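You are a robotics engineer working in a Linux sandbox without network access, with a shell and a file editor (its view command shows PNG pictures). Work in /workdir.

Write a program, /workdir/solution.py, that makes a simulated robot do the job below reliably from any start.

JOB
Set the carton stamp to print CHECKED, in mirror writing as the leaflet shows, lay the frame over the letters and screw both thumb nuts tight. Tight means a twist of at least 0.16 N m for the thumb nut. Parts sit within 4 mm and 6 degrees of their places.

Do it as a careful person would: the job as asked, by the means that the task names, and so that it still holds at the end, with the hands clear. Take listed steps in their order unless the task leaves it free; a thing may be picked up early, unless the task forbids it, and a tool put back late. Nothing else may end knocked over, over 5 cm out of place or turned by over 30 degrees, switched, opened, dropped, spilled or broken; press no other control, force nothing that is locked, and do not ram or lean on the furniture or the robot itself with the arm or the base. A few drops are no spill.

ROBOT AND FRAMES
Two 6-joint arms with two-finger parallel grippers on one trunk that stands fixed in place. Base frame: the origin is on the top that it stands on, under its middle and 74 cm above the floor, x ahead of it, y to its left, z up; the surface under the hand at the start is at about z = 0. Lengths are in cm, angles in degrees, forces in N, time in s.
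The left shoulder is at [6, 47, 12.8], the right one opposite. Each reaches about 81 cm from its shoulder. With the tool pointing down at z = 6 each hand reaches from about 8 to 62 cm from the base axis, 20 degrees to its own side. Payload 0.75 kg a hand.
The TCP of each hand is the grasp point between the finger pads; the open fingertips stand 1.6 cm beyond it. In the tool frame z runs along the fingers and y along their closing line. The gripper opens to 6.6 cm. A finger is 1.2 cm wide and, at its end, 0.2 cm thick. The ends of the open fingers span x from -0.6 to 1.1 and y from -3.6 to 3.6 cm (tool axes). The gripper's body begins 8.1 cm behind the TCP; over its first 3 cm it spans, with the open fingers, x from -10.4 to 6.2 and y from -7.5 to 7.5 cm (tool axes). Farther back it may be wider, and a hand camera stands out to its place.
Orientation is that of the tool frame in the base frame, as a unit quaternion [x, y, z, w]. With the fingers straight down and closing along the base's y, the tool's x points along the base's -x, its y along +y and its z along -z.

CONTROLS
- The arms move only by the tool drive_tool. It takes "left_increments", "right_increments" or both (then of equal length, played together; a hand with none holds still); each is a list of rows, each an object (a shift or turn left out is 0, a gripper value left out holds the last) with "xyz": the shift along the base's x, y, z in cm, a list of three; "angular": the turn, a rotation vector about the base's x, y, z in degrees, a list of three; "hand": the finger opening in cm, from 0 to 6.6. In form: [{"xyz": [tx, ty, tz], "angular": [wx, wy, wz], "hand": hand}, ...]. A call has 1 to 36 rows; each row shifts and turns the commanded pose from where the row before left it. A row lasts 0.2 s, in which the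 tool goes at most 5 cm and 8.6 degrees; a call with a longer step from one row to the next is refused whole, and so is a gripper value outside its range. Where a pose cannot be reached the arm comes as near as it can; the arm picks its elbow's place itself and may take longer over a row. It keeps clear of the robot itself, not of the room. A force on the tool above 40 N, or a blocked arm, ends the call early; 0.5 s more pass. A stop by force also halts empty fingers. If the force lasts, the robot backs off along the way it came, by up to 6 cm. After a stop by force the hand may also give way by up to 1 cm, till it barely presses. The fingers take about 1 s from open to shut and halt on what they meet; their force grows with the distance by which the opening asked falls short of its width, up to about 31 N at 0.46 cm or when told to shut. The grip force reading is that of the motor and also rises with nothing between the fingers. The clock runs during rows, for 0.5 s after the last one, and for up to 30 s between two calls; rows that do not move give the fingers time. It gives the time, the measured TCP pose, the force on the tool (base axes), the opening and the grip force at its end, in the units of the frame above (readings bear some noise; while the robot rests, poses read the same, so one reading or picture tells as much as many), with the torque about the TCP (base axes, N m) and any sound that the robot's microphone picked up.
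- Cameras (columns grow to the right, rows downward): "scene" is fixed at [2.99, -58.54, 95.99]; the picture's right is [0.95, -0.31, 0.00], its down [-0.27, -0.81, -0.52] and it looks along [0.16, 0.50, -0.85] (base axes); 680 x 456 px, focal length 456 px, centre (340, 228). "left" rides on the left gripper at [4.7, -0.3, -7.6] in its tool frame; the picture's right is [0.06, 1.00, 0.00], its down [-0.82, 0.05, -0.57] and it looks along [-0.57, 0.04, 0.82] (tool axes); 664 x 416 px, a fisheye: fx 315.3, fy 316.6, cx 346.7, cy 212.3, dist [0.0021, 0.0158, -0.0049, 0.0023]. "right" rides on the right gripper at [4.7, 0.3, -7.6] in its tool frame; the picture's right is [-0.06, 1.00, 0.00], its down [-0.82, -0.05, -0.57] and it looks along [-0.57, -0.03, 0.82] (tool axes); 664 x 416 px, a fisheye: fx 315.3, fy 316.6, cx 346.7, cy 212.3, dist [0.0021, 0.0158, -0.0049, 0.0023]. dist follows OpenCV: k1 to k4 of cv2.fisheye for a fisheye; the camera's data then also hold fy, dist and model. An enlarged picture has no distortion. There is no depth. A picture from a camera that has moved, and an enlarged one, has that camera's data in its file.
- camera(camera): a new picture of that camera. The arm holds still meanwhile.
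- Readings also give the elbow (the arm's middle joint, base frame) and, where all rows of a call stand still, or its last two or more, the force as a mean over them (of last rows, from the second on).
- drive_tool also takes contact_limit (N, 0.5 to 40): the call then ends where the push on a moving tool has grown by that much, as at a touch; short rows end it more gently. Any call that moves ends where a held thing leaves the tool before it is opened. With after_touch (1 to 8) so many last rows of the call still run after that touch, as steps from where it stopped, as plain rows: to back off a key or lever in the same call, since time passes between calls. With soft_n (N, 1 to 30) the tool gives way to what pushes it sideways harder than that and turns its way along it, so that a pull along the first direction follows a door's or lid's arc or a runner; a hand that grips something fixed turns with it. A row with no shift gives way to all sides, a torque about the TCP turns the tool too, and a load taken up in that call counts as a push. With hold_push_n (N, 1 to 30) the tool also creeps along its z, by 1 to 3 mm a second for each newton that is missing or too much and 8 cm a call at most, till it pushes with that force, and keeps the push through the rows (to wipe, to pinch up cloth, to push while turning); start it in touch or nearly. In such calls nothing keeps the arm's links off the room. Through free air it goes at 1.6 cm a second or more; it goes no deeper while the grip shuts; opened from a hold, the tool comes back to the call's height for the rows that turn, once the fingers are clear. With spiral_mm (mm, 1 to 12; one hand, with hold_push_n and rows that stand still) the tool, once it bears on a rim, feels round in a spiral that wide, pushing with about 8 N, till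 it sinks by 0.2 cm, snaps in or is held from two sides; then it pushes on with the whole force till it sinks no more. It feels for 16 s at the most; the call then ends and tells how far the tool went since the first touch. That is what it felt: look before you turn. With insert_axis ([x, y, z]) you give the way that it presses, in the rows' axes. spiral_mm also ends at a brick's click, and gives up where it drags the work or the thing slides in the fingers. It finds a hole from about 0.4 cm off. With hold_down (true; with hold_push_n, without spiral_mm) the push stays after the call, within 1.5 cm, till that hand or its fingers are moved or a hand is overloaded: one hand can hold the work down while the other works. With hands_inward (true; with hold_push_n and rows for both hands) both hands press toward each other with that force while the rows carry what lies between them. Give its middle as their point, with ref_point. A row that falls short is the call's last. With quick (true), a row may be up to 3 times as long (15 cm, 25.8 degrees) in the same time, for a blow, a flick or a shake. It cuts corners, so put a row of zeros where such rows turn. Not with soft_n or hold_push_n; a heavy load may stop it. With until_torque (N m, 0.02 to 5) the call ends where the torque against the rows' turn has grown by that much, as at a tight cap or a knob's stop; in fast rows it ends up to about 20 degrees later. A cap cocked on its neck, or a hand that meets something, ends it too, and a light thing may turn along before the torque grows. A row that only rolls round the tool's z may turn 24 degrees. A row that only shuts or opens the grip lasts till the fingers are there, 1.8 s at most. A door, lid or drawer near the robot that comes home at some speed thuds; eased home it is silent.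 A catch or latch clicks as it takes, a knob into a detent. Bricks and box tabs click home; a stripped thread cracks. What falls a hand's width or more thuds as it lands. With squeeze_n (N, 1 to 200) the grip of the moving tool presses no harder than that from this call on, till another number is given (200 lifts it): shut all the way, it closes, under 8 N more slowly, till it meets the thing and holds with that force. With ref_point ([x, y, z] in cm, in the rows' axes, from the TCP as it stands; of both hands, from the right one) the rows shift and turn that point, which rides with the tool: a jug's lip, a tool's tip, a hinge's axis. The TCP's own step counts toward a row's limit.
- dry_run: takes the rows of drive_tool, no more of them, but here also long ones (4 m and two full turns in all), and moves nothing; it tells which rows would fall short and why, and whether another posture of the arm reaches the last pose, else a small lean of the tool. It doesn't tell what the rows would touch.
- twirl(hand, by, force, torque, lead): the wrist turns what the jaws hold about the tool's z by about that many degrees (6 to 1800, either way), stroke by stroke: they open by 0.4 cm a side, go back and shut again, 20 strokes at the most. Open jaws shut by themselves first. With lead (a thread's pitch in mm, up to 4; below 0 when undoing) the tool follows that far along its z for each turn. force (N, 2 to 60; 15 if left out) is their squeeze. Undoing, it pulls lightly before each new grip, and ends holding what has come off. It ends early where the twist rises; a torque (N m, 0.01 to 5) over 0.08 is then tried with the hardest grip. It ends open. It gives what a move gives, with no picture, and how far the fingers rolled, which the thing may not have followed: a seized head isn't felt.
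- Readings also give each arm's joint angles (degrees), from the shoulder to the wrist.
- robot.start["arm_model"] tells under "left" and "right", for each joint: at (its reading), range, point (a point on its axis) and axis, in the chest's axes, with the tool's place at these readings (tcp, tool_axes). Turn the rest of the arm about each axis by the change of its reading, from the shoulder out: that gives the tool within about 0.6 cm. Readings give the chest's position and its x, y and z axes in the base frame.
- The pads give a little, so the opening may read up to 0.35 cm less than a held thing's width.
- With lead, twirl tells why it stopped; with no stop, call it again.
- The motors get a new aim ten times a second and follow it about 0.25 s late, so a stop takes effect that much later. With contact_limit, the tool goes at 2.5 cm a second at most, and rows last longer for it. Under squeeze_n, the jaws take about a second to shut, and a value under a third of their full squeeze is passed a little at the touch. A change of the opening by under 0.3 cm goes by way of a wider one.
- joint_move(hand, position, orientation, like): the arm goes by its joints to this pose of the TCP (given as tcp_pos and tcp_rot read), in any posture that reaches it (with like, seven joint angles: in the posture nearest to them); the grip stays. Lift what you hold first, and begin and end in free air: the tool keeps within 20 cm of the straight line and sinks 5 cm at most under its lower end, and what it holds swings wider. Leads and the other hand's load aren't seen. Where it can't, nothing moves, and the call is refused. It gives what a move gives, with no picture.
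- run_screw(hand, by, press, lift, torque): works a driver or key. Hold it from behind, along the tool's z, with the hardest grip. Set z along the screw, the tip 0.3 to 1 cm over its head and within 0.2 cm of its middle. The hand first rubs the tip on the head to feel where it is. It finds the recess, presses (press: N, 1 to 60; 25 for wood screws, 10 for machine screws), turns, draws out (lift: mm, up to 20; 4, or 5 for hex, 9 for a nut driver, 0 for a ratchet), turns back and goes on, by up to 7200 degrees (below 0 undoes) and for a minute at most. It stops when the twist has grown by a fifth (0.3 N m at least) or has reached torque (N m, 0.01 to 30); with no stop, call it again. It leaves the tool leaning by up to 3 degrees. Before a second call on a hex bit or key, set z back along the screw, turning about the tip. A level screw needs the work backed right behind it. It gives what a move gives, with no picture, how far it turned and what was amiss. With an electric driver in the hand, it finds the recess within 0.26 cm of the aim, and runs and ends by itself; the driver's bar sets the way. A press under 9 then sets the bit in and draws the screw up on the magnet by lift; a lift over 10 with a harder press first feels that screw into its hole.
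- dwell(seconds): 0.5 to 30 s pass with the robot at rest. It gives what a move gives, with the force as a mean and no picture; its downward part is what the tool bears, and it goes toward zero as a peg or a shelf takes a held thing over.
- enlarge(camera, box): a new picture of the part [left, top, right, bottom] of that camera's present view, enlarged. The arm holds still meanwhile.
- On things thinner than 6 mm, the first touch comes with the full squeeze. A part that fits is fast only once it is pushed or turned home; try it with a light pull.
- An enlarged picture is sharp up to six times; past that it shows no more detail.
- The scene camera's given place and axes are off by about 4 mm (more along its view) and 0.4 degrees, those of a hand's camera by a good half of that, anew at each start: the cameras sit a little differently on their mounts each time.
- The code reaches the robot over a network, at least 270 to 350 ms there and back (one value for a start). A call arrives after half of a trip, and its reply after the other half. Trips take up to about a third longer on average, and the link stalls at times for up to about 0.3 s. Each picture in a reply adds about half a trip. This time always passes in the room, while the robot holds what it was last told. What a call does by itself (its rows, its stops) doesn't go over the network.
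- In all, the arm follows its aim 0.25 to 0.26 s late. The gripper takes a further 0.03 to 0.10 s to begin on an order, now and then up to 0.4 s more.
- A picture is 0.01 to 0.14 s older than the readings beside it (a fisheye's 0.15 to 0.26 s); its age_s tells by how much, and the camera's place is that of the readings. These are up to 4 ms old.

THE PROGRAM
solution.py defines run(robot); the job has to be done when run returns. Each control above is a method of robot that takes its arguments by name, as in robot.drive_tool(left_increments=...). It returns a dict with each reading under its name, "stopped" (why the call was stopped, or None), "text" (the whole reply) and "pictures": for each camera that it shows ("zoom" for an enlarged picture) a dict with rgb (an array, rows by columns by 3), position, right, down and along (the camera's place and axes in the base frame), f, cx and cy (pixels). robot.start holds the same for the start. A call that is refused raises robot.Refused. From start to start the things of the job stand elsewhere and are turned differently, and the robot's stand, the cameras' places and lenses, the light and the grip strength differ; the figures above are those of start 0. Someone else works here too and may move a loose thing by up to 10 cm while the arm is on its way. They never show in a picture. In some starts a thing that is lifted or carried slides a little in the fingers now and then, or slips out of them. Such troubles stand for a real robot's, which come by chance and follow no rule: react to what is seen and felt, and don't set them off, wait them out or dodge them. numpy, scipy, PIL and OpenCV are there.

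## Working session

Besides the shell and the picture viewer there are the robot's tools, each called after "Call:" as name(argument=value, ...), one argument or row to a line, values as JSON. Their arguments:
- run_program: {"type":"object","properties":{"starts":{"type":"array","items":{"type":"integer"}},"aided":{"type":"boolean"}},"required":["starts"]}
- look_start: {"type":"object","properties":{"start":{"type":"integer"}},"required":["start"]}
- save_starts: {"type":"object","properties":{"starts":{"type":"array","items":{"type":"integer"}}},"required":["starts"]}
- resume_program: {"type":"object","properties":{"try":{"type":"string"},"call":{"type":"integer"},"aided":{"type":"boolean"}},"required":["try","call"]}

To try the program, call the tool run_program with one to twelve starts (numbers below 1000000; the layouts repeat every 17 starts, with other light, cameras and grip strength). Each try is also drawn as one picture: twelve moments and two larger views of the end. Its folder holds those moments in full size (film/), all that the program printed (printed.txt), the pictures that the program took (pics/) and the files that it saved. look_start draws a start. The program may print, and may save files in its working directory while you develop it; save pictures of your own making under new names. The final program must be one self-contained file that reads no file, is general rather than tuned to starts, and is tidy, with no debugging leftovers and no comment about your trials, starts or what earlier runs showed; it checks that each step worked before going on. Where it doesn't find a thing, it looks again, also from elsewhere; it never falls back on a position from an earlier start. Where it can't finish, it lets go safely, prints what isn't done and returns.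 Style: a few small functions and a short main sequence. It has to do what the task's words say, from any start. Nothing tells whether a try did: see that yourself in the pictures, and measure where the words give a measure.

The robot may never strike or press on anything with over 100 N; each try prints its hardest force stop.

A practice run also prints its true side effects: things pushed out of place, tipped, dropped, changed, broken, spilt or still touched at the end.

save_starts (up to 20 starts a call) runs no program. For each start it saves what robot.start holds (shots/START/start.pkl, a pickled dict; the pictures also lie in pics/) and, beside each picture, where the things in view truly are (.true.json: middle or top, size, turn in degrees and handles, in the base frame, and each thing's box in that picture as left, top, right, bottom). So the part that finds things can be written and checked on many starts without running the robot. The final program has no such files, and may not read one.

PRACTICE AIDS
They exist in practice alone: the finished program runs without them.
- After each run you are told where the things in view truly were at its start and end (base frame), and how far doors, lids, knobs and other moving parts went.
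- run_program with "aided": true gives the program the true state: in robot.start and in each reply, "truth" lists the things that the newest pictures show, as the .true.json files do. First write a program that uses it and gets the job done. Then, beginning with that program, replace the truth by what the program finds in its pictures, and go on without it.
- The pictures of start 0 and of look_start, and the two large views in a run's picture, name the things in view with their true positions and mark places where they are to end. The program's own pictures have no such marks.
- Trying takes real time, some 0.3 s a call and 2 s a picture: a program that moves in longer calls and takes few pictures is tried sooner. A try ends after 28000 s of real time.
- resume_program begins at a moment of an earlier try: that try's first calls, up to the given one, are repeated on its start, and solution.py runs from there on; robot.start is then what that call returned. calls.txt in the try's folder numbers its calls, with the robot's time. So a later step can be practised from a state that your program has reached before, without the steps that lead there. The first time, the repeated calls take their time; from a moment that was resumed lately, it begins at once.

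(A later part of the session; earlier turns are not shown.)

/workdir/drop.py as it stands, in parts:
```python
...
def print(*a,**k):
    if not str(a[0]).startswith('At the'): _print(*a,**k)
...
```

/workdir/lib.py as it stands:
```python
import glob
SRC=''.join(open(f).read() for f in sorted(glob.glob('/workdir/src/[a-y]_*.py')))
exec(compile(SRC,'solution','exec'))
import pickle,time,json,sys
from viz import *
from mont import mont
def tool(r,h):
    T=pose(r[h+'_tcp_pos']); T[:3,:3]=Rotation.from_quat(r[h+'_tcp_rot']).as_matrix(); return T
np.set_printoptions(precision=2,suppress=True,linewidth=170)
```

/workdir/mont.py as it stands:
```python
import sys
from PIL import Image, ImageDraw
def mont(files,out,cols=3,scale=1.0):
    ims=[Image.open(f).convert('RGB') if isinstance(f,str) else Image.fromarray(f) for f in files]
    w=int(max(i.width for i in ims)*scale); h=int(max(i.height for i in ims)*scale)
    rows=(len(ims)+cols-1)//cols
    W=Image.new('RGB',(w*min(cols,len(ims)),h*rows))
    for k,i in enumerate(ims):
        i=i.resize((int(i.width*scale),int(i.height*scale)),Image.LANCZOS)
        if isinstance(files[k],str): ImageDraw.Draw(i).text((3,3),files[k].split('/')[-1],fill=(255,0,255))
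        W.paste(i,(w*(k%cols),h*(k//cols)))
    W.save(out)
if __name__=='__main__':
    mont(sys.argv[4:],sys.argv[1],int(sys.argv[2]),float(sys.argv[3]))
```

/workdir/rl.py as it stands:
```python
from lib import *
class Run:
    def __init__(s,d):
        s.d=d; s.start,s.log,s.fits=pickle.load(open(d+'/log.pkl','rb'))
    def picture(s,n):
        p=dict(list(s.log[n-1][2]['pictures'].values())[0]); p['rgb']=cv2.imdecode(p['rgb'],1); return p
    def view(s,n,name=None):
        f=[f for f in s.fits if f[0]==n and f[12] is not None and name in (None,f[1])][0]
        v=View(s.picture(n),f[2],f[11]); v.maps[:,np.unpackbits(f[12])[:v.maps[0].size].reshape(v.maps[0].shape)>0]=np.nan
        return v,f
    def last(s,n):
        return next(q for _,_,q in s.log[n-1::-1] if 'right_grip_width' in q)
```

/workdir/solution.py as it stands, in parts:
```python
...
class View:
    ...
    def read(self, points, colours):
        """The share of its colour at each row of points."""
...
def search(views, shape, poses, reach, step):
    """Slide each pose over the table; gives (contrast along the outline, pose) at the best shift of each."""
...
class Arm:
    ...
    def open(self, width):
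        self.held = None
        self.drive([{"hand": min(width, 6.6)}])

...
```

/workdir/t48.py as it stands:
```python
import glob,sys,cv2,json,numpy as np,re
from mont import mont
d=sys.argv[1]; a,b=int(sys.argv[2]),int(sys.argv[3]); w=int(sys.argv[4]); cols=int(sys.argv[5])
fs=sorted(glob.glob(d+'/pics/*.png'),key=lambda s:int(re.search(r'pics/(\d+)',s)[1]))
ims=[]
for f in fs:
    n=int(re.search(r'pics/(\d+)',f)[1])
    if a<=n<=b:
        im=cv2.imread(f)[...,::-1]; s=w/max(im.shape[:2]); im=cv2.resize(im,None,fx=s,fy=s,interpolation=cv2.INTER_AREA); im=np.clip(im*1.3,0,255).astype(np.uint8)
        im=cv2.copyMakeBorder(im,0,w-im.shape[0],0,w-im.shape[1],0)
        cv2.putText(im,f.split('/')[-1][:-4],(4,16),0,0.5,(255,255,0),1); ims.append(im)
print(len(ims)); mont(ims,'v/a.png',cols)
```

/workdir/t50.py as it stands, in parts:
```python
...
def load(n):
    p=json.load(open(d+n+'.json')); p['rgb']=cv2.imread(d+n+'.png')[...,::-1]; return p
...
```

Call:
run_program(
  starts=[103,104,106,107,108,109,110,111,112,113,119,122],
)

```text
start 103: the program ran to its end; ended at 1239 s after 806 calls; force stops 0; side effects: none; picture: runs/039_start103/film.png
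truly, at the start (base frame, cm): letter d block middle [13.5, -7.6, 1.3], turned -77.0 degrees; letter e block middle [51.5, 11.7, 1.3], turned -37.0 degrees; letter k block middle [42.4, 6.6, 1.3], turned -109.0 degrees; letter c block middle [6.2, -7.3, 1.3], turned -138.0 degrees; letter e block middle [36.3, -1.7, 1.3], turned 17.0 degrees; letter h block middle [35.7, -19.7, 1.3], turned 55.0 degrees; letter c block middle [25.8, 34.2, 1.3], turned 74.0 degrees; type frame middle [27.3, -49.3, 1.6], turned -66.0 degrees; thumb nut middle [13.3, -25.9, 0.6], turned 8.0 degrees; thumb nut middle [38.6, -25.3, 0.6], turned 28.0 degrees; carton stamp middle [25.0, -15.0, 5.8], turned -90.0 degrees; letter a block middle [31.3, 6.7, 1.7], turned -92.0 degrees; type tray middle [28.0, 14.5, 0.5], turned -90.0 degrees; stamp leaflet middle [57.9, -13.8, 13.3], turned -91.0 degrees; frame rest middle [27.3, -49.3, 0.7], turned -66.0 degrees
truly, at the end (base frame, cm): letter d block middle [25.0, -9.5, 9.8], turned -90.0 degrees; letter e block middle [25.0, -16.6, 9.8], turned -90.0 degrees; letter k block middle [25.0, -13.1, 9.8], turned -90.0 degrees; letter c block middle [25.0, -14.9, 9.8], turned -90.0 degrees; letter e block middle [25.0, -11.3, 9.8], turned -90.0 degrees; letter h block middle [25.0, -18.5, 9.8], turned -90.0 degrees; letter c block middle [25.0, -20.6, 9.8], turned -90.0 degrees; type frame middle [25.0, -15.0, 9.3], turned 90.0 degrees; thumb nut middle [25.0, -5.1, 10.1], turned -78.0 degrees; thumb nut middle [25.0, -25.0, 10.1], turned 34.0 degrees; frame rest middle [27.3, -49.3, 0.7], turned -66.0 degrees; carton stamp middle [25.0, -15.0, 5.8], turned -90.0 degrees; type tray middle [28.0, 14.5, 0.5], turned -90.0 degrees; letter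 a block middle [31.3, 6.7, 1.7], turned -92.0 degrees
Done.

start 104: the program ran to its end; ended at 1506 s after 945 calls; force stops 0; side effects: none; picture: runs/039_start104/film.png
truly, at the start (base frame, cm): letter d block middle [11.4, 27.9, 1.3], turned -92.0 degrees; letter e block middle [36.8, 24.8, 1.7], turned 25.0 degrees; letter k block middle [40.6, -0.3, 1.3], turned 70.0 degrees; letter c block middle [45.5, 27.6, 1.3], turned 174.0 degrees; letter e block middle [15.7, -2.1, 1.3], turned -72.0 degrees; letter h block middle [22.5, 16.8, 1.3], turned 12.0 degrees; letter c block middle [37.1, 16.1, 1.7], turned 95.0 degrees; type frame middle [40.9, -39.4, 1.6], turned -72.0 degrees; thumb nut middle [10.9, -18.3, 0.6], turned 169.0 degrees; thumb nut middle [38.6, -5.7, 0.6], turned -78.0 degrees; carton stamp middle [30.0, -10.0, 5.8], turned -90.0 degrees; type tray middle [33.6, 19.1, 0.5], turned -91.0 degrees; letter a block middle [36.8, 11.2, 1.7], turned -93.0 degrees; stamp leaflet middle [62.5, -8.3, 13.3], turned -99.0 degrees; frame rest middle [40.9, -39.4, 0.7], turned -72.0 degrees
truly, at the end (base frame, cm): letter d block middle [30.1, -4.6, 9.8], turned -90.0 degrees; letter e block middle [30.0, -11.7, 9.8], turned -90.0 degrees; letter k block middle [30.1, -8.1, 9.8], turned -90.0 degrees; letter c block middle [30.0, -15.4, 9.8], turned -90.0 degrees; letter e block middle [30.1, -6.4, 9.8], turned -90.0 degrees; letter h block middle [30.0, -13.5, 9.8], turned 90.0 degrees; letter c block middle [30.1, -10.0, 9.8], turned -90.0 degrees; type frame middle [30.1, -10.0, 9.3], turned 90.0 degrees; thumb nut middle [30.0, -19.9, 10.1], turned -56.0 degrees; thumb nut middle [30.0, -0.1, 10.1], turned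 118.0 degrees; frame rest middle [40.9, -39.4, 0.7], turned -72.0 degrees; type tray middle [33.6, 19.1, 0.5], turned -91.0 degrees; carton stamp middle [30.0, -10.0, 5.8], turned -90.0 degrees; letter a block middle [36.8, 11.2, 1.7], turned -93.0 degrees
At the D: the D is not where it was seen.
At the H: the H has slipped out of the fingers.
Done.

start 106: the program ran to its end; ended at 1277 s after 819 calls; force stops 0; side effects: none; picture: runs/039_start106/film.png
truly, at the start (base frame, cm): letter d block middle [-0.4, 16.5, 1.3], turned 162.0 degrees; letter e block middle [10.6, 8.6, 1.3], turned 58.0 degrees; letter k block middle [19.2, 27.8, 1.7], turned 31.0 degrees; letter c block middle [30.1, 16.2, 1.3], turned -130.0 degrees; letter e block middle [35.7, 23.0, 1.3], turned 41.0 degrees; letter h block middle [28.8, 5.3, 1.3], turned 51.0 degrees; letter c block middle [36.0, 14.8, 1.3], turned -54.0 degrees; type frame middle [29.5, -26.1, 1.6], turned -64.0 degrees; thumb nut middle [17.0, -37.0, 0.6], turned 178.0 degrees; thumb nut middle [3.0, -20.6, 0.6], turned -154.0 degrees; carton stamp middle [20.0, 0.0, 5.8], turned -90.0 degrees; letter a block middle [24.0, 25.6, 1.7], turned -99.0 degrees; stamp leaflet middle [52.6, 0.5, 13.3], turned -90.0 degrees; type tray middle [21.7, 33.7, 0.5], turned -97.0 degrees; frame rest middle [29.5, -26.1, 0.7], turned -64.0 degrees
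truly, at the end (base frame, cm): letter d block middle [20.0, 5.6, 9.8], turned -90.0 degrees; letter e block middle [20.0, -1.5, 9.8], turned -90.0 degrees; letter k block middle [20.0, 2.0, 9.8], turned -90.0 degrees; letter c block middle [20.0, -5.5, 9.8], turned -90.0 degrees; letter e block middle [20.0, 3.8, 9.8], turned -90.0 degrees; letter h block middle [20.0, -3.4, 9.8], turned -90.0 degrees; letter c block middle [20.0, 0.2, 9.8], turned -90.0 degrees; type frame middle [20.0, 0.0, 9.3], turned -90.0 degrees; thumb nut middle [20.0, 10.0, 10.1], turned 28.0 degrees; thumb nut middle [20.0, -9.9, 10.1], turned -83.0 degrees; type tray middle [21.7, 33.7, 0.5], turned -97.0 degrees; letter a block middle [24.0, 25.6, 1.7], turned -99.0 degrees; frame rest middle [29.5, -26.1, 0.7], turned -64.0 degrees
Done.

start 107: the program ran to its end; ended at 1397 s after 866 calls; force stops 0; side effects: none; picture: runs/039_start107/film.png
truly, at the start (base frame, cm): letter d block middle [8.8, -6.5, 1.3], turned -143.0 degrees; letter e block middle [51.8, 24.4, 1.3], turned -136.0 degrees; letter k block middle [7.7, 6.3, 1.3], turned 17.0 degrees; letter c block middle [18.9, -10.7, 1.6], turned -100.0 degrees; letter e block middle [41.0, 5.0, 1.3], turned -165.0 degrees; letter h block middle [26.8, 17.5, 1.7], turned 137.0 degrees; letter c block middle [37.5, 35.2, 1.3], turned 95.0 degrees; type frame middle [32.8, -40.1, 1.6], turned -116.0 degrees; thumb nut middle [30.2, -25.6, 0.6], turned -92.0 degrees; thumb nut middle [12.7, -20.4, 0.6], turned -35.0 degrees; carton stamp middle [25.0, -10.0, 5.8], turned -90.0 degrees; letter a block middle [30.3, 10.1, 1.7], turned -91.0 degrees; type tray middle [26.8, 17.8, 0.5], turned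 -89.0 degrees; stamp leaflet middle [51.9, -22.6, 13.3], turned -91.0 degrees; frame rest middle [32.8, -40.1, 0.7], turned -116.0 degrees
truly, at the end (base frame, cm): letter d block middle [25.0, -4.6, 9.8], turned -90.0 degrees; letter e block middle [25.0, -6.4, 9.8], turned -90.0 degrees; letter k block middle [24.9, -8.2, 9.8], turned -90.0 degrees; letter c block middle [25.0, -10.0, 9.8], turned -90.0 degrees; letter e block middle [25.0, -11.7, 9.8], turned -90.0 degrees; letter h block middle [25.0, -13.6, 9.8], turned -90.0 degrees; letter c block middle [25.0, -15.5, 9.8], turned -90.0 degrees; type frame middle [25.0, -10.1, 9.3], turned -90.0 degrees; thumb nut middle [25.0, -0.1, 10.1], turned 60.0 degrees; thumb nut middle [25.0, -20.0, 10.1], turned -54.0 degrees; frame rest middle [32.8, -40.1, 0.7], turned -116.0 degrees; type tray middle [26.8, 17.8, 0.5], turned -89.0 degrees; carton stamp middle [25.0, -10.0, 5.8], turned -90.0 degrees; stamp leaflet middle [51.9, -22.6, 13.3], turned -91.0 degrees; letter a block middle [30.3, 10.1, 1.7], turned -91.0 degrees
Done.

start 108: the program ran to its end; ended at 1488 s after 909 calls; force stops 0; side effects: none; picture: runs/039_start108/film.png
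truly, at the start (base frame, cm): letter d block middle [17.5, 2.6, 1.3], turned -86.0 degrees; letter e block middle [44.9, -6.1, 1.3], turned -93.0 degrees; letter k block middle [30.6, 28.2, 1.7], turned -77.0 degrees; letter c block middle [49.0, 9.2, 1.3], turned -53.0 degrees; letter e block middle [39.1, -6.2, 1.3], turned -49.0 degrees; letter h block middle [22.2, 22.8, 1.3], turned 118.0 degrees; letter c block middle [41.3, -16.5, 1.3], turned -25.0 degrees; type frame middle [39.4, -46.7, 1.6], turned -127.0 degrees; thumb nut middle [20.7, -18.5, 0.6], turned 72.0 degrees; thumb nut middle [39.4, -23.4, 0.6], turned -89.0 degrees; carton stamp middle [30.0, -15.0, 5.8], turned -90.0 degrees; letter a block middle [35.3, 10.2, 1.7], turned -91.0 degrees; type tray middle [31.8, 18.0, 0.5], turned -89.0 degrees; stamp leaflet middle [61.3, -16.8, 13.3], turned -95.0 degrees; frame rest middle [39.4, -46.7, 0.7], turned -127.0 degrees
truly, at the end (base frame, cm): letter d block middle [30.0, -9.5, 9.8], turned -90.0 degrees; letter e block middle [30.0, -11.3, 9.8], turned -90.0 degrees; letter k block middle [30.0, -13.1, 9.8], turned -90.0 degrees; letter c block middle [30.0, -20.6, 9.8], turned -90.0 degrees; letter e block middle [30.0, -16.6, 9.8], turned -90.0 degrees; letter h block middle [30.0, -18.5, 9.8], turned -90.0 degrees; letter c block middle [30.0, -14.9, 9.8], turned -90.0 degrees; type frame middle [30.0, -15.0, 9.3], turned 90.0 degrees; thumb nut middle [29.9, -25.0, 10.1], turned -114.0 degrees; thumb nut middle [30.0, -5.1, 10.1], turned 14.0 degrees; frame rest middle [39.4, -46.7, 0.7], turned -127.0 degrees; carton stamp middle [30.0, -15.1, 5.8], turned -90.0 degrees; type tray middle [31.8, 18.2, 0.5], turned -89.0 degrees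; letter a block middle [35.2, 10.5, 1.7], turned -91.0 degrees
At the C: the C has slipped out of the fingers.
Done.

start 109: the program ran to its end; ended at 1463 s after 914 calls; force stops 0; side effects: none; picture: runs/039_start109/film.png
truly, at the start (base frame, cm): letter d block middle [8.6, -2.3, 1.3], turned -134.0 degrees; letter e block middle [34.4, -11.9, 1.3], turned 66.0 degrees; letter k block middle [29.1, 32.7, 1.3], turned -107.0 degrees; letter c block middle [7.8, 7.0, 1.3], turned -32.0 degrees; letter e block middle [14.5, 6.6, 1.3], turned -65.0 degrees; letter h block middle [33.4, -2.6, 1.3], turned 147.0 degrees; letter c block middle [42.5, 5.8, 1.3], turned 136.0 degrees; type frame middle [27.6, -42.9, 1.6], turned -88.0 degrees; thumb nut middle [15.0, -11.2, 0.6], turned -118.0 degrees; thumb nut middle [18.2, -41.1, 0.6], turned -63.0 degrees; carton stamp middle [25.0, -15.0, 5.8], turned -90.0 degrees; type tray middle [28.0, 14.5, 0.5], turned -90.0 degrees; letter a block middle [31.3, 6.7, 1.7], turned -92.0 degrees; stamp leaflet middle [56.3, -21.1, 13.3], turned -92.0 degrees; frame rest middle [27.6, -42.9, 0.7], turned -88.0 degrees
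truly, at the end (base frame, cm): letter d block middle [25.1, -9.6, 9.8], turned -90.0 degrees; letter e block middle [25.0, -16.7, 9.8], turned -90.0 degrees; letter k block middle [25.0, -13.2, 9.8], turned -90.0 degrees; letter c block middle [25.0, -15.0, 9.8], turned -90.0 degrees; letter e block middle [25.0, -11.4, 9.8], turned -90.0 degrees; letter h block middle [25.0, -18.6, 9.8], turned -90.0 degrees; letter c block middle [25.0, -20.5, 9.8], turned -90.0 degrees; type frame middle [25.0, -15.1, 9.3], turned -90.0 degrees; thumb nut middle [25.0, -24.9, 10.1], turned -62.0 degrees; thumb nut middle [25.0, -5.1, 10.1], turned 58.0 degrees; frame rest middle [27.6, -42.9, 0.7], turned -88.0 degrees; carton stamp middle [25.0, -15.0, 5.8], turned -90.0 degrees; type tray middle [28.0, 14.5, 0.5], turned -90.0 degrees; stamp leaflet middle [56.3, -21.1, 13.3], turned -92.0 degrees
At the D: the D is not where it was seen.
Done.

start 110: the program ran to its end; ended at 1567 s after 1069 calls; force stops 0; side effects: none; picture: runs/039_start110/film.png
truly, at the start (base frame, cm): letter d block middle [40.1, 6.8, 1.3], turned -37.0 degrees; letter e block middle [15.0, 33.9, 1.3], turned 166.0 degrees; letter k block middle [8.6, 11.8, 1.3], turned 100.0 degrees; letter c block middle [45.8, 26.6, 1.3], turned -123.0 degrees; letter e block middle [18.3, -3.7, 0.8], turned 16.0 degrees; letter h block middle [38.0, -1.2, 1.3], turned -111.0 degrees; letter c block middle [8.4, 26.2, 1.3], turned 53.0 degrees; type frame middle [26.8, -37.6, 1.6], turned -55.0 degrees; thumb nut middle [16.3, -11.8, 0.6], turned -173.0 degrees; thumb nut middle [32.8, -10.2, 0.6], turned -14.0 degrees; carton stamp middle [25.0, -10.0, 5.8], turned -90.0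 degrees; letter a block middle [31.3, 11.7, 1.7], turned -92.0 degrees; type tray middle [28.0, 19.5, 0.5], turned -90.0 degrees; stamp leaflet middle [57.9, -11.0, 13.3], turned -100.0 degrees; frame rest middle [26.8, -37.6, 0.7], turned -55.0 degrees
truly, at the end (base frame, cm): letter d block middle [25.0, -4.8, 9.8], turned -90.0 degrees; letter e block middle [24.9, -6.6, 9.8], turned -90.0 degrees; letter k block middle [24.9, -8.4, 9.8], turned -90.0 degrees; letter c block middle [24.9, -10.2, 9.8], turned -90.0 degrees; letter e block middle [24.9, -11.9, 9.8], turned -90.0 degrees; letter h block middle [24.9, -13.8, 9.8], turned -90.0 degrees; letter c block middle [25.0, -15.7, 9.8], turned -90.0 degrees; type frame middle [24.9, -10.1, 9.3], turned -90.0 degrees; thumb nut middle [25.0, -20.0, 10.1], turned 96.0 degrees; thumb nut middle [25.0, -0.1, 10.1], turned 150.0 degrees; frame rest middle [26.8, -37.6, 0.7], turned -55.0 degrees; type tray middle [28.0, 19.5, 0.5], turned -90.0 degrees; carton stamp middle [25.0, -10.0, 5.8], turned -90.0 degrees; letter a block middle [31.3, 11.7, 1.7], turned -92.0 degrees
At the frame: the frame does not sit in its place.
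Done.

start 111: the program ran to its end; ended at 1414 s after 880 calls; force stops 0; side effects: none; picture: runs/039_start111/film.png
truly, at the start (base frame, cm): letter d block middle [47.5, 14.4, 1.3], turned -114.0 degrees; letter e block middle [17.3, -16.4, 1.3], turned -91.0 degrees; letter k block middle [31.7, 15.4, 1.7], turned 84.0 degrees; letter c block middle [44.5, -2.1, 1.3], turned 162.0 degrees; letter e block middle [20.0, 6.2, 1.3], turned 17.0 degrees; letter h block middle [32.9, 35.4, 1.3], turned -149.0 degrees; letter c block middle [9.9, 30.6, 1.3], turned -148.0 degrees; type frame middle [42.2, -31.4, 1.6], turned -103.0 degrees; thumb nut middle [22.8, -37.8, 0.6], turned 6.0 degrees; thumb nut middle [21.4, -27.9, 0.6], turned -44.0 degrees; carton stamp middle [30.0, -10.0, 5.8], turned -90.0 degrees; letter a block middle [36.0, 10.9, 1.7], turned -92.0 degrees; type tray middle [32.6, 18.7, 0.5], turned -90.0 degrees; frame rest middle [42.2, -31.4, 0.7], turned -103.0 degrees; stamp leaflet middle [62.4, -16.5, 13.3], turned -83.0 degrees
truly, at the end (base frame, cm): letter d block middle [29.9, -4.5, 9.8], turned -90.0 degrees; letter e block middle [29.9, -6.3, 9.8], turned -90.0 degrees; letter k block middle [29.9, -8.1, 9.8], turned -90.0 degrees; letter c block middle [30.0, -9.9, 9.8], turned -90.0 degrees; letter e block middle [30.0, -11.6, 9.8], turned -90.0 degrees; letter h block middle [30.0, -13.5, 9.8], turned -90.0 degrees; letter c block middle [30.0, -15.5, 9.8], turned -90.0 degrees; type frame middle [29.9, -10.1, 9.3], turned -90.0 degrees; thumb nut middle [30.0, -20.0, 10.1], turned -102.0 degrees; thumb nut middle [30.0, -0.1, 10.1], turned 53.0 degrees; frame rest middle [42.2, -31.4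, 0.7], turned -103.0 degrees; type tray middle [32.6, 18.7, 0.5], turned -90.0 degrees; carton stamp middle [30.0, -10.0, 5.8], turned -90.0 degrees; letter a block middle [36.0, 10.9, 1.7], turned -92.0 degrees
Done.

start 112: the program ran to its end; ended at 1525 s after 961 calls; force stops 0; side effects: none; picture: runs/039_start112/film.png
truly, at the start (base frame, cm): letter d block middle [15.1, 21.1, 1.3], turned 79.0 degrees; letter e block middle [38.5, -10.6, 1.3], turned -116.0 degrees; letter k block middle [30.9, 36.6, 1.3], turned 144.0 degrees; letter c block middle [47.4, 21.3, 1.3], turned 5.0 degrees; letter e block middle [20.8, 16.5, 1.3], turned -19.0 degrees; letter h block middle [40.0, 3.5, 1.3], turned 29.0 degrees; letter c block middle [17.9, -5.3, 1.3], turned 48.0 degrees; type frame middle [26.6, -39.8, 1.6], turned -94.0 degrees; thumb nut middle [15.0, -11.7, 0.6], turned 25.0 degrees; thumb nut middle [22.2, -20.6, 0.6], turned 88.0 degrees; type tray middle [33.0, 19.5, 0.5], turned -90.0 degrees; letter a block middle [36.3, 11.7, 1.7], turned -92.0 degrees; frame rest middle [26.6, -39.8, 0.7], turned -94.0 degrees; carton stamp middle [30.0, -10.0, 5.8], turned -90.0 degrees
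truly, at the end (base frame, cm): letter d block middle [30.0, -4.5, 9.8], turned -90.0 degrees; letter e block middle [30.0, -6.3, 9.8], turned -90.0 degrees; letter k block middle [30.0, -8.1, 9.8], turned -90.0 degrees; letter c block middle [29.9, -15.5, 9.8], turned -90.0 degrees; letter e block middle [30.0, -11.6, 9.8], turned -90.0 degrees; letter h block middle [30.0, -13.5, 9.8], turned -90.0 degrees; letter c block middle [30.0, -9.9, 9.8], turned -90.0 degrees; type frame middle [30.0, -10.0, 9.3], turned 90.0 degrees; thumb nut middle [30.0, -20.0, 10.1], turned 117.0 degrees; thumb nut middle [30.0, -0.1, 10.1], turned 71.0 degrees; frame rest middle [26.6, -39.8, 0.7], turned -94.0 degrees; type tray middle [33.0, 19.5, 0.5], turned -90.0 degrees; carton stamp middle [30.0, -10.0, 5.8], turned -90.0 degrees; letter a block middle [36.3, 11.7, 1.7], turned -92.0 degrees
At the D: the D is not where it was seen.
Done.

start 113: the program ran to its end; ended at 1432 s after 873 calls; force stops 0; side effects: none; picture: runs/039_start113/film.png
truly, at the start (base frame, cm): letter d block middle [45.4, 27.6, 1.3], turned -98.0 degrees; letter e block middle [37.6, 2.5, 1.3], turned -79.0 degrees; letter k block middle [41.8, 46.8, 1.3], turned 117.0 degrees; letter c block middle [45.1, 19.4, 1.3], turned -41.0 degrees; letter e block middle [31.8, 45.4, 1.3], turned 108.0 degrees; letter h block middle [41.6, 13.0, 1.3], turned 18.0 degrees; letter c block middle [14.9, 9.0, 1.3], turned 70.0 degrees; type frame middle [37.4, -31.8, 1.6], turned -60.0 degrees; thumb nut middle [17.4, -38.1, 0.6], turned 98.0 degrees; thumb nut middle [45.2, -16.2, 0.6], turned 176.0 degrees; type tray middle [33.0, 29.5, 0.5], turned -90.0 degrees;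 letter a block middle [36.3, 21.7, 1.7], turned -92.0 degrees; frame rest middle [37.4, -31.8, 0.7], turned -60.0 degrees
truly, at the end (base frame, cm): letter d block middle [30.0, 5.4, 9.8], turned -90.0 degrees; letter e block middle [30.0, -1.7, 9.8], turned -90.0 degrees; letter k block middle [30.0, 1.8, 9.8], turned -90.0 degrees; letter c block middle [30.0, -5.5, 9.8], turned -90.0 degrees; letter e block middle [30.0, 3.6, 9.8], turned -90.0 degrees; letter h block middle [30.0, -3.6, 9.8], turned 90.0 degrees; letter c block middle [30.0, 0.0, 9.8], turned -90.0 degrees; type frame middle [30.0, -0.1, 9.3], turned -90.0 degrees; thumb nut middle [30.0, 9.9, 10.1], turned -41.0 degrees; thumb nut middle [30.0, -10.0, 10.1], turned 77.0 degrees; type tray middle [33.0, 29.5, 0.5], turned -90.0 degrees; frame rest middle [37.4, -31.8, 0.7], turned -60.0 degrees; letter a block middle [36.3, 21.7, 1.7], turned -92.0 degrees
Done.

start 119: the program ran to its end; ended at 1546 s after 922 calls; force stops 0; side effects: none; picture: runs/039_start119/film.png
truly, at the start (base frame, cm): letter d block middle [9.0, -1.6, 1.3], turned 136.0 degrees; letter e block middle [32.2, 29.2, 1.7], turned 8.0 degrees; letter k block middle [17.6, 30.2, 1.3], turned 49.0 degrees; letter c block middle [20.9, 7.5, 1.3], turned -122.0 degrees; letter e block middle [55.9, 12.6, 1.3], turned -31.0 degrees; letter h block middle [40.9, 2.5, 1.3], turned 78.0 degrees; letter c block middle [31.7, 19.2, 1.7], turned 32.0 degrees; type frame middle [37.8, -36.4, 1.6], turned -108.0 degrees; thumb nut middle [41.3, -18.3, 0.6], turned 40.0 degrees; thumb nut middle [21.7, -45.3, 0.6], turned 53.0 degrees; carton stamp middle [30.0, -10.0, 5.8], turned -90.0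 degrees; type tray middle [34.7, 20.8, 0.5], turned -89.0 degrees; letter a block middle [38.1, 13.0, 1.7], turned -91.0 degrees; stamp leaflet middle [58.4, -15.5, 13.3], turned -87.0 degrees; frame rest middle [37.8, -36.4, 0.7], turned -108.0 degrees
truly, at the end (base frame, cm): letter d block middle [29.9, -4.5, 9.8], turned -90.0 degrees; letter e block middle [29.9, -6.3, 9.8], turned -90.0 degrees; letter k block middle [29.9, -8.1, 9.8], turned -90.0 degrees; letter c block middle [29.9, -9.9, 9.8], turned -90.0 degrees; letter e block middle [29.9, -11.6, 9.8], turned -90.0 degrees; letter h block middle [30.0, -13.5, 9.8], turned -90.0 degrees; letter c block middle [29.9, -15.4, 9.8], turned -90.0 degrees; type frame middle [30.0, -10.1, 9.3], turned -90.0 degrees; thumb nut middle [30.0, -0.1, 10.1], turned -119.0 degrees; thumb nut middle [30.0, -20.0, 10.1], turned 126.0 degrees; frame rest middle [37.8, -36.4, 0.7], turned -108.0 degrees; type tray middle [34.7, 20.8, 0.5], turned -89.0 degrees; carton stamp middle [30.0, -10.0, 5.8], turned -90.0 degrees; letter a block middle [38.1, 13.0, 1.7], turned -91.0 degrees
At the H: the H is not where it was seen.
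Done.

start 122: the program ran to its end; ended at 1472 s after 913 calls; force stops 0; side effects: none; picture: runs/039_start122/film.png
truly, at the start (base frame, cm): letter d block middle [26.3, 26.1, 1.7], turned -53.0 degrees; letter e block middle [29.2, -7.0, 1.3], turned -131.0 degrees; letter k block middle [8.4, -1.4, 1.3], turned 6.0 degrees; letter c block middle [4.1, 7.9, 1.3], turned -162.0 degrees; letter e block middle [32.8, 11.0, 1.3], turned 65.0 degrees; letter h block middle [32.3, 2.3, 1.3], turned -162.0 degrees; letter c block middle [18.1, 39.4, 1.3], turned 39.0 degrees; type frame middle [24.0, -42.9, 1.6], turned -126.0 degrees; thumb nut middle [9.1, -32.5, 0.6], turned -34.0 degrees; thumb nut middle [-1.3, -31.6, 0.6], turned 91.0 degrees; letter a block middle [26.3, 11.7, 1.7], turned -92.0 degrees; type tray middle [23.0, 19.5, 0.5], turned -90.0 degrees; frame rest middle [24.0, -42.9, 0.7], turned -126.0 degrees; stamp leaflet middle [50.0, -1.9, 13.3], turned -102.0 degrees; carton stamp middle [20.0, -10.0, 5.8], turned -90.0 degrees
truly, at the end (base frame, cm): letter d block middle [19.9, -4.5, 9.8], turned -90.0 degrees; letter e block middle [20.0, -11.7, 9.8], turned -90.0 degrees; letter k block middle [19.9, -8.1, 9.8], turned -90.0 degrees; letter c block middle [19.9, -9.9, 9.8], turned -90.0 degrees; letter e block middle [19.9, -6.3, 9.8], turned -90.0 degrees; letter h block middle [20.0, -13.5, 9.8], turned -90.0 degrees; letter c block middle [20.0, -15.7, 9.8], turned -90.0 degrees; type frame middle [19.9, -10.1, 9.3], turned -90.0 degrees; thumb nut middle [20.0, -20.0, 10.1], turned 125.0 degrees; thumb nut middle [20.0, -0.1, 10.1], turned -152.0 degrees; frame rest middle [24.0, -42.9, 0.7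], turned -126.0 degrees; type tray middle [22.8, 19.6, 0.5], turned -90.0 degrees; carton stamp middle [20.0, -10.0, 5.8], turned -90.0 degrees; letter a block middle [26.1, 11.8, 1.7], turned -92.0 degrees
Done.
```

```bash
cd /workdir; cat > t54.py <<'E'
import glob,sys,cv2,json,numpy as np,re
from mont import mont
ims=[]
for d in sorted(glob.glob('runs/%s_start*'%sys.argv[1]),key=lambda s:int(s.split('start')[1])):
    fs=sorted(glob.glob(d+'/pics/*_zoom.png'),key=lambda s:int(re.search(r'pics/(\d+)',s)[1]))
    best=[f for f in fs if json.load(open(f[:-3]+'json'))['position'][2]>23.5 and json.load(open(f[:-3]+'json'))['f']<520][-1]
    im=cv2.resize(cv2.imread(best)[...,::-1],(330,330),interpolation=cv2.INTER_AREA); im=np.clip(im*1.3,0,255).astype(np.uint8)
    cv2.putText(im,best[9:].replace('/pics/',' '),(4,16),0,0.5,(255,255,0),1); ims.append(im)
mont(ims,'v/b.png',4)
E
python3 t54.py 039; ls runs/039_start110/pics/*.png | sed 's/.*\///; s/.png//' | sort -n | tail -62 | tr '\n' ' '; cmp solution.py runs/039_start122/solution.py && echo same
```

```text
592_zoom 596_zoom 602_zoom 606_zoom 613_zoom 618_zoom 624_zoom 628_zoom 634_zoom 638_zoom 644_zoom 647_zoom 656_zoom 660_zoom 666_zoom 671_zoom 677_zoom 681_zoom 687_zoom 692_zoom 700_zoom 704_zoom 710_zoom 713_zoom 719_zoom 722_zoom 725_zoom 730_zoom 745_zoom 749_zoom 754_zoom 758_zoom 766_zoom 771_zoom 776_zoom 780_zoom 790_zoom 796_zoom 812_zoom 827_zoom 845_zoom 860_zoom 875_zoom 888_zoom 901_zoom 914_zoom 942_zoom 945_zoom 952_zoom 957_zoom 965_zoom 968_zoom 977_zoom 983_zoom 995_zoom 1013_zoom 1032_zoom 1044_zoom 1062_zoom 1074_zoom 1092_zoom 1107_zoom sameTraceback (most recent call last):
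  File "/workdir/t54.py", line 6, in <module>
    best=[f for f in fs if json.load(open(f[:-3]+'json'))['position'][2]>23.5 and json.load(open(f[:-3]+'json'))['f']<520][-1]
         ~~~~~~~~~~~~~~~~~~~~~~~~~~~~~~~~~~~~~~~~~~~~~~~~~~~~~~~~~~~~~~~~~~~~~~~~~~~~~~~~~~~~~~~~~~~~~~~~~~~~~~~~~~~~~~~~~^^^^
IndexError: list index out of range
```

View /workdir/v/b.png

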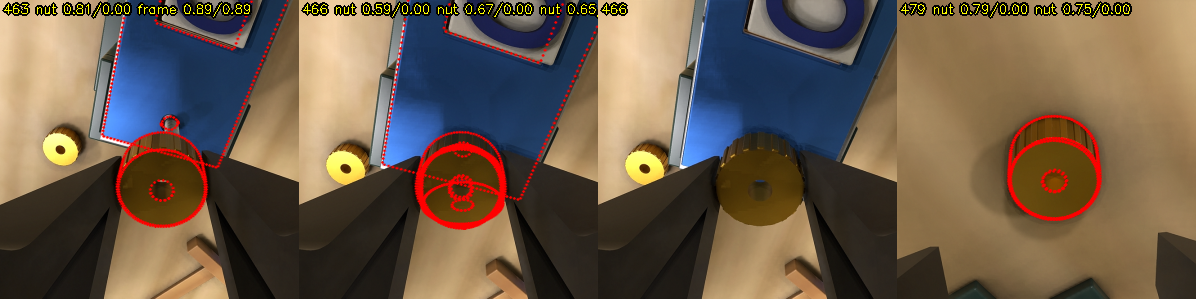

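```bash
cd /workdir; sed -i "s/\['f'\]<520/['f']<700/; s/>23.5/>23/" t54.py; python3 t54.py 039 && python3 t48.py runs/039_start110 575 735 190 8
```

```text
30
```

View /workdir/v/b.png

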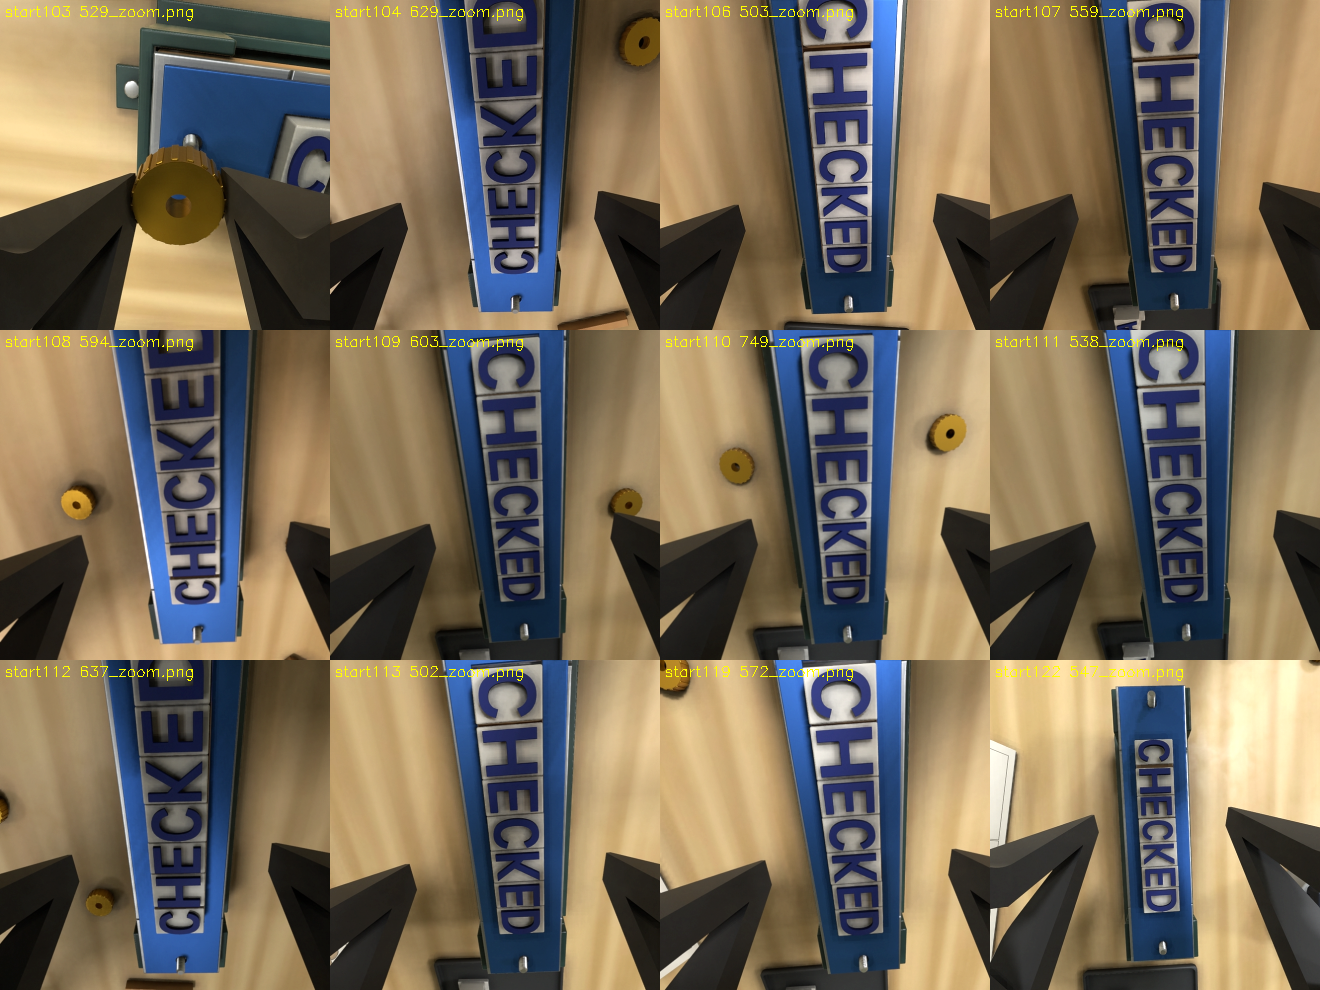

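View /workdir/v/a.png

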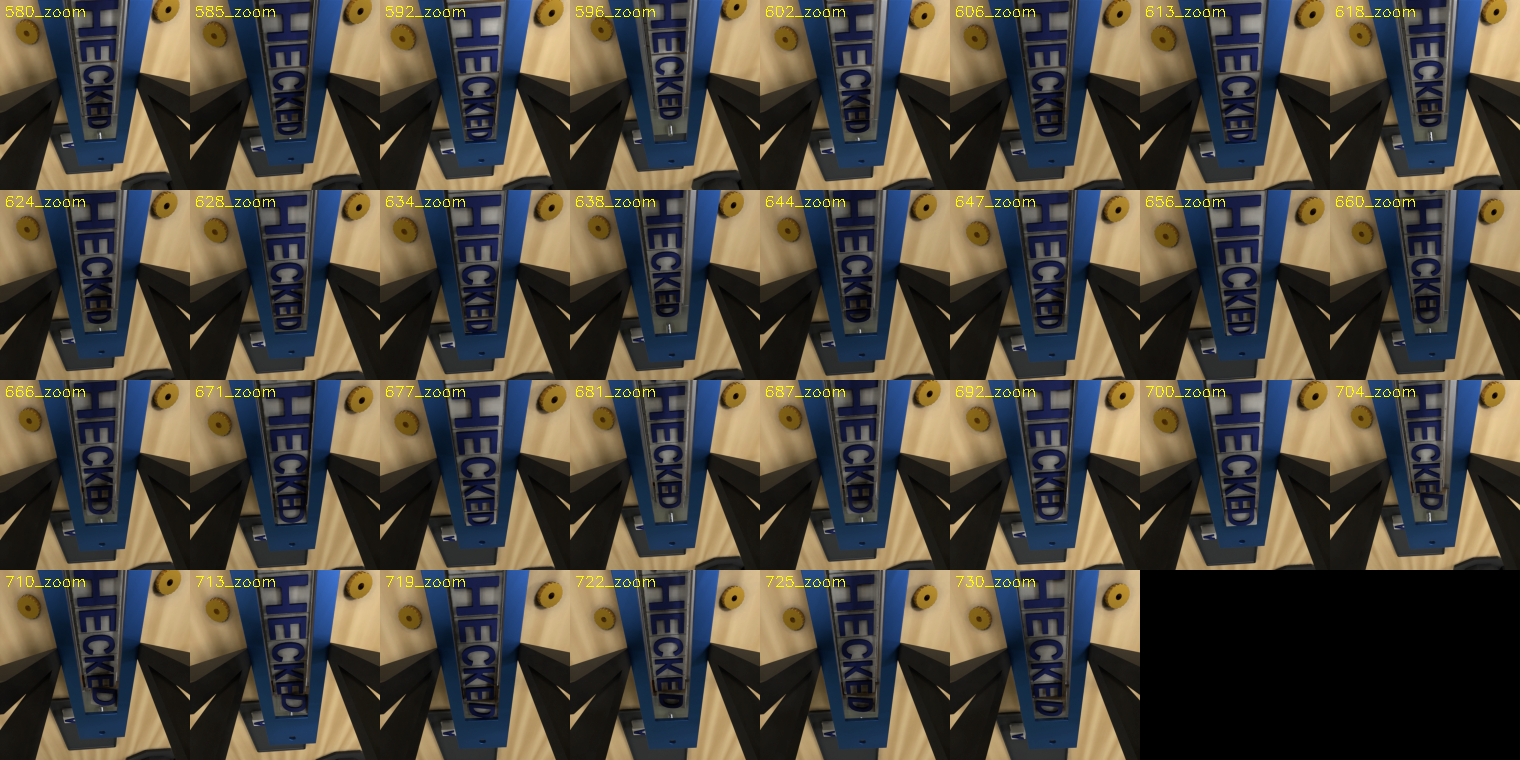

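```bash
cd /workdir; python3 t48.py runs/039_start110 470 580 260 6; cat > t55.py <<'E'
from rl import *
import glob,re
for d in sorted(glob.glob('runs/039*'))+['runs/038_start102']:
    fs=sorted(glob.glob(d+'/pics/*_zoom.json'),key=lambda s:int(re.search(r'pics/(\d+)',s)[1]))
    print(d,[(f.split('/')[-1][:-10],j['position'],j['f']) for f in fs for j in [json.load(open(f))] if j['position'][2]>25.2 and j['f']<750][:3])
E
python3 t55.py
```

```text
22
runs/039_start103 [('459', [24.99, -22.77, 25.95], 585.6)]
runs/039_start104 [('584', [30.26, -16.64, 25.4], 561.3)]
runs/039_start106 [('457', [20.26, 8.09, 26.39], 572.5), ('503', [19.58, -3.66, 25.22], 604.4)]
runs/039_start107 [('514', [25.3, -16.53, 25.54], 570.8)]
runs/039_start108 [('548', [31.06, -8.32, 25.84], 568.1)]
runs/039_start109 [('536', [24.34, -21.76, 26.04], 603.2)]
runs/039_start110 [('498', [24.91, -16.73, 25.5], 578.1), ('556', [24.78, -17.28, 25.75], 568.5), ('560', [24.68, -15.01, 25.35], 542.2)]
runs/039_start111 [('493', [29.93, -16.85, 25.68], 576.5)]
runs/039_start112 [('591', [30.63, -17.27, 25.38], 567.2)]
runs/039_start113 [('456', [30.07, -7.39, 26.28], 591.7), ('502', [30.13, -4.59, 25.78], 581.7)]
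runs/039_start119 [('526', [29.54, -17.06, 25.62], 577.2)]
runs/039_start122 [('507', [20.34, -17.48, 25.97], 582.4), ('547', [20.81, -9.21, 26.5], 411.8)]
runs/038_start102 [('579', [29.85, -13.97, 25.27], 628.2), ('1226', [29.67, -14.33, 25.74], 648.2)]
```

View /workdir/v/a.png

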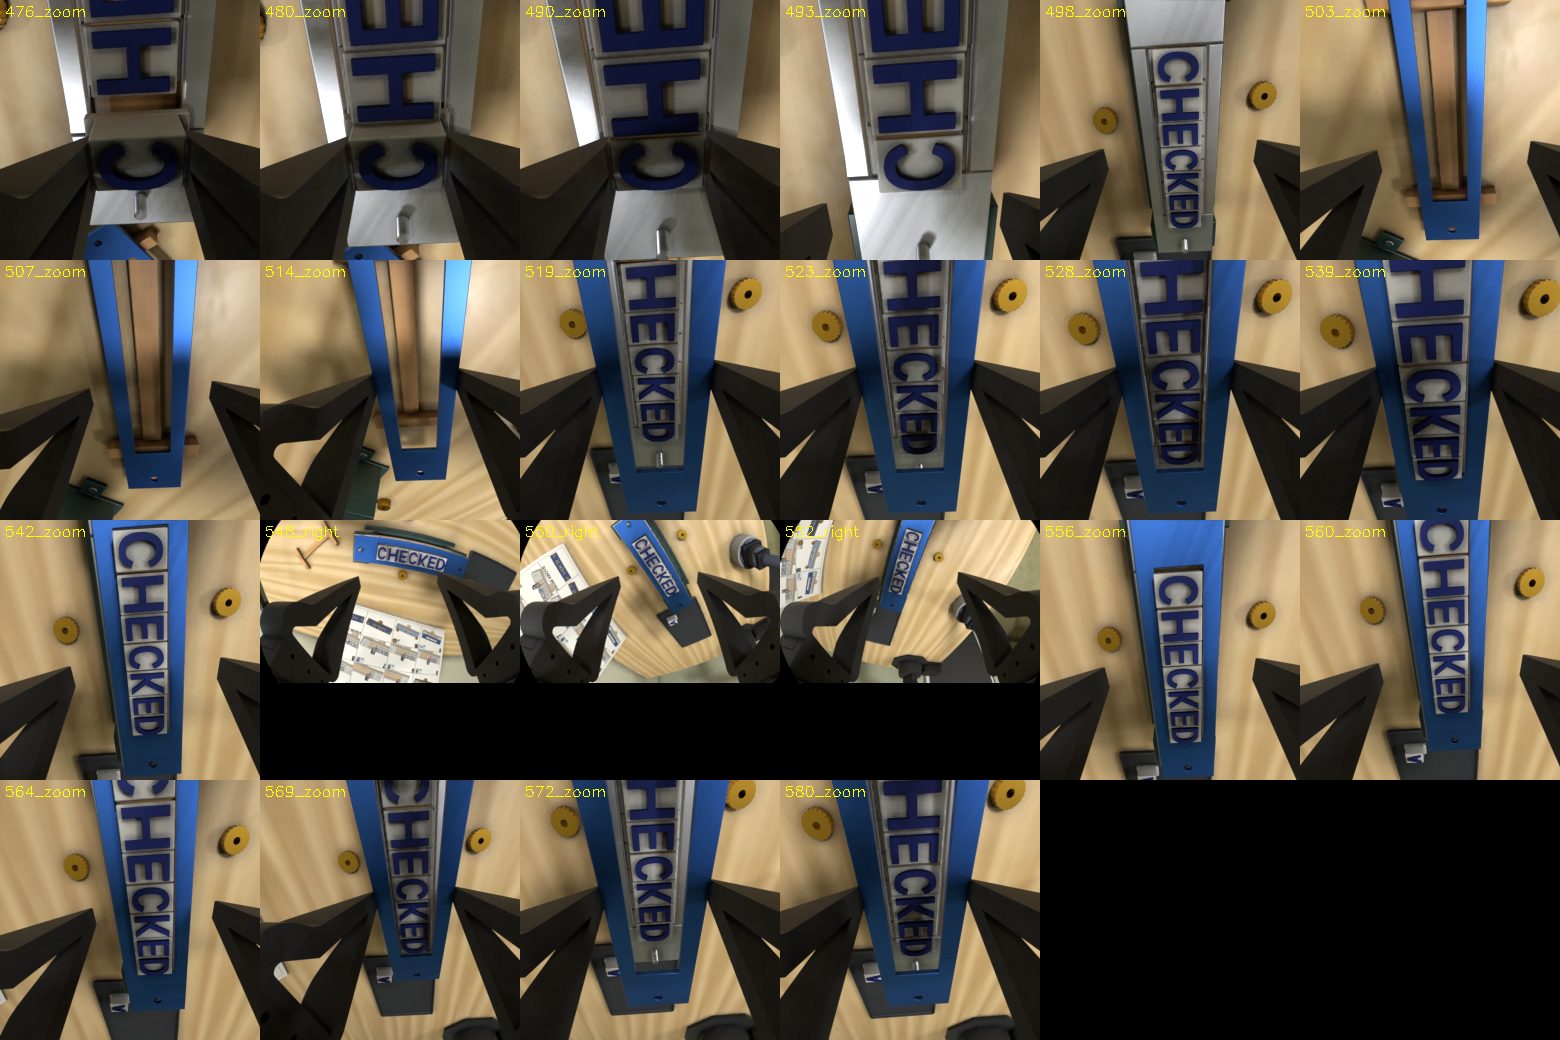

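```bash
cd /workdir && cmp solution.py runs/039_start122/solution.py && echo same && wc -l solution.py && python3 -c "import ast;ast.parse(open('solution.py').read());print('parses')" && grep -n "open(\|truth\|imwrite\|\.save(\|pickle" solution.py; ls -d runs/039_*; for d in runs/039_start*; do echo "== $d"; tail -n 6 $d/printed.txt; done
```

```text
same
1500 solution.py
parses
657:    def open(self, width):
833:            arm.open(6.6)
992:        arm.open(6.6)
1208:            plan.arm.open(plan.grip.opening)
1229:            arm.open(plan.grip.opening)
1233:            arm.open(plan.grip.opening)
1267:        arm.open(opening)
1287:        arm.open(max(arm.opening, 4.2))
1343:        arm.open(opening)
1379:        arm.open(6.6)
1431:                arm.open(3.8)
1440:        arm.open(3.8)
1488:        for action in (lambda: arm.held and self.set_down(arm, pose()), lambda: arm.open(arm.opening + 1.6),
runs/039_start103
runs/039_start104
runs/039_start106
runs/039_start107
runs/039_start108
runs/039_start109
runs/039_start110
runs/039_start111
runs/039_start112
runs/039_start113
runs/039_start119
runs/039_start122
== runs/039_start103
Done.
== runs/039_start104
At the D: the D is not where it was seen.
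At the H: the H has slipped out of the fingers.
Done.
== runs/039_start106
Done.
== runs/039_start107
Done.
== runs/039_start108
At the C: the C has slipped out of the fingers.
Done.
== runs/039_start109
At the D: the D is not where it was seen.
Done.
== runs/039_start110
At the frame: the frame does not sit in its place.
Done.
== runs/039_start111
Done.
== runs/039_start112
At the D: the D is not where it was seen.
Done.
== runs/039_start113
Done.
== runs/039_start119
At the H: the H is not where it was seen.
Done.
== runs/039_start122
Done.
```

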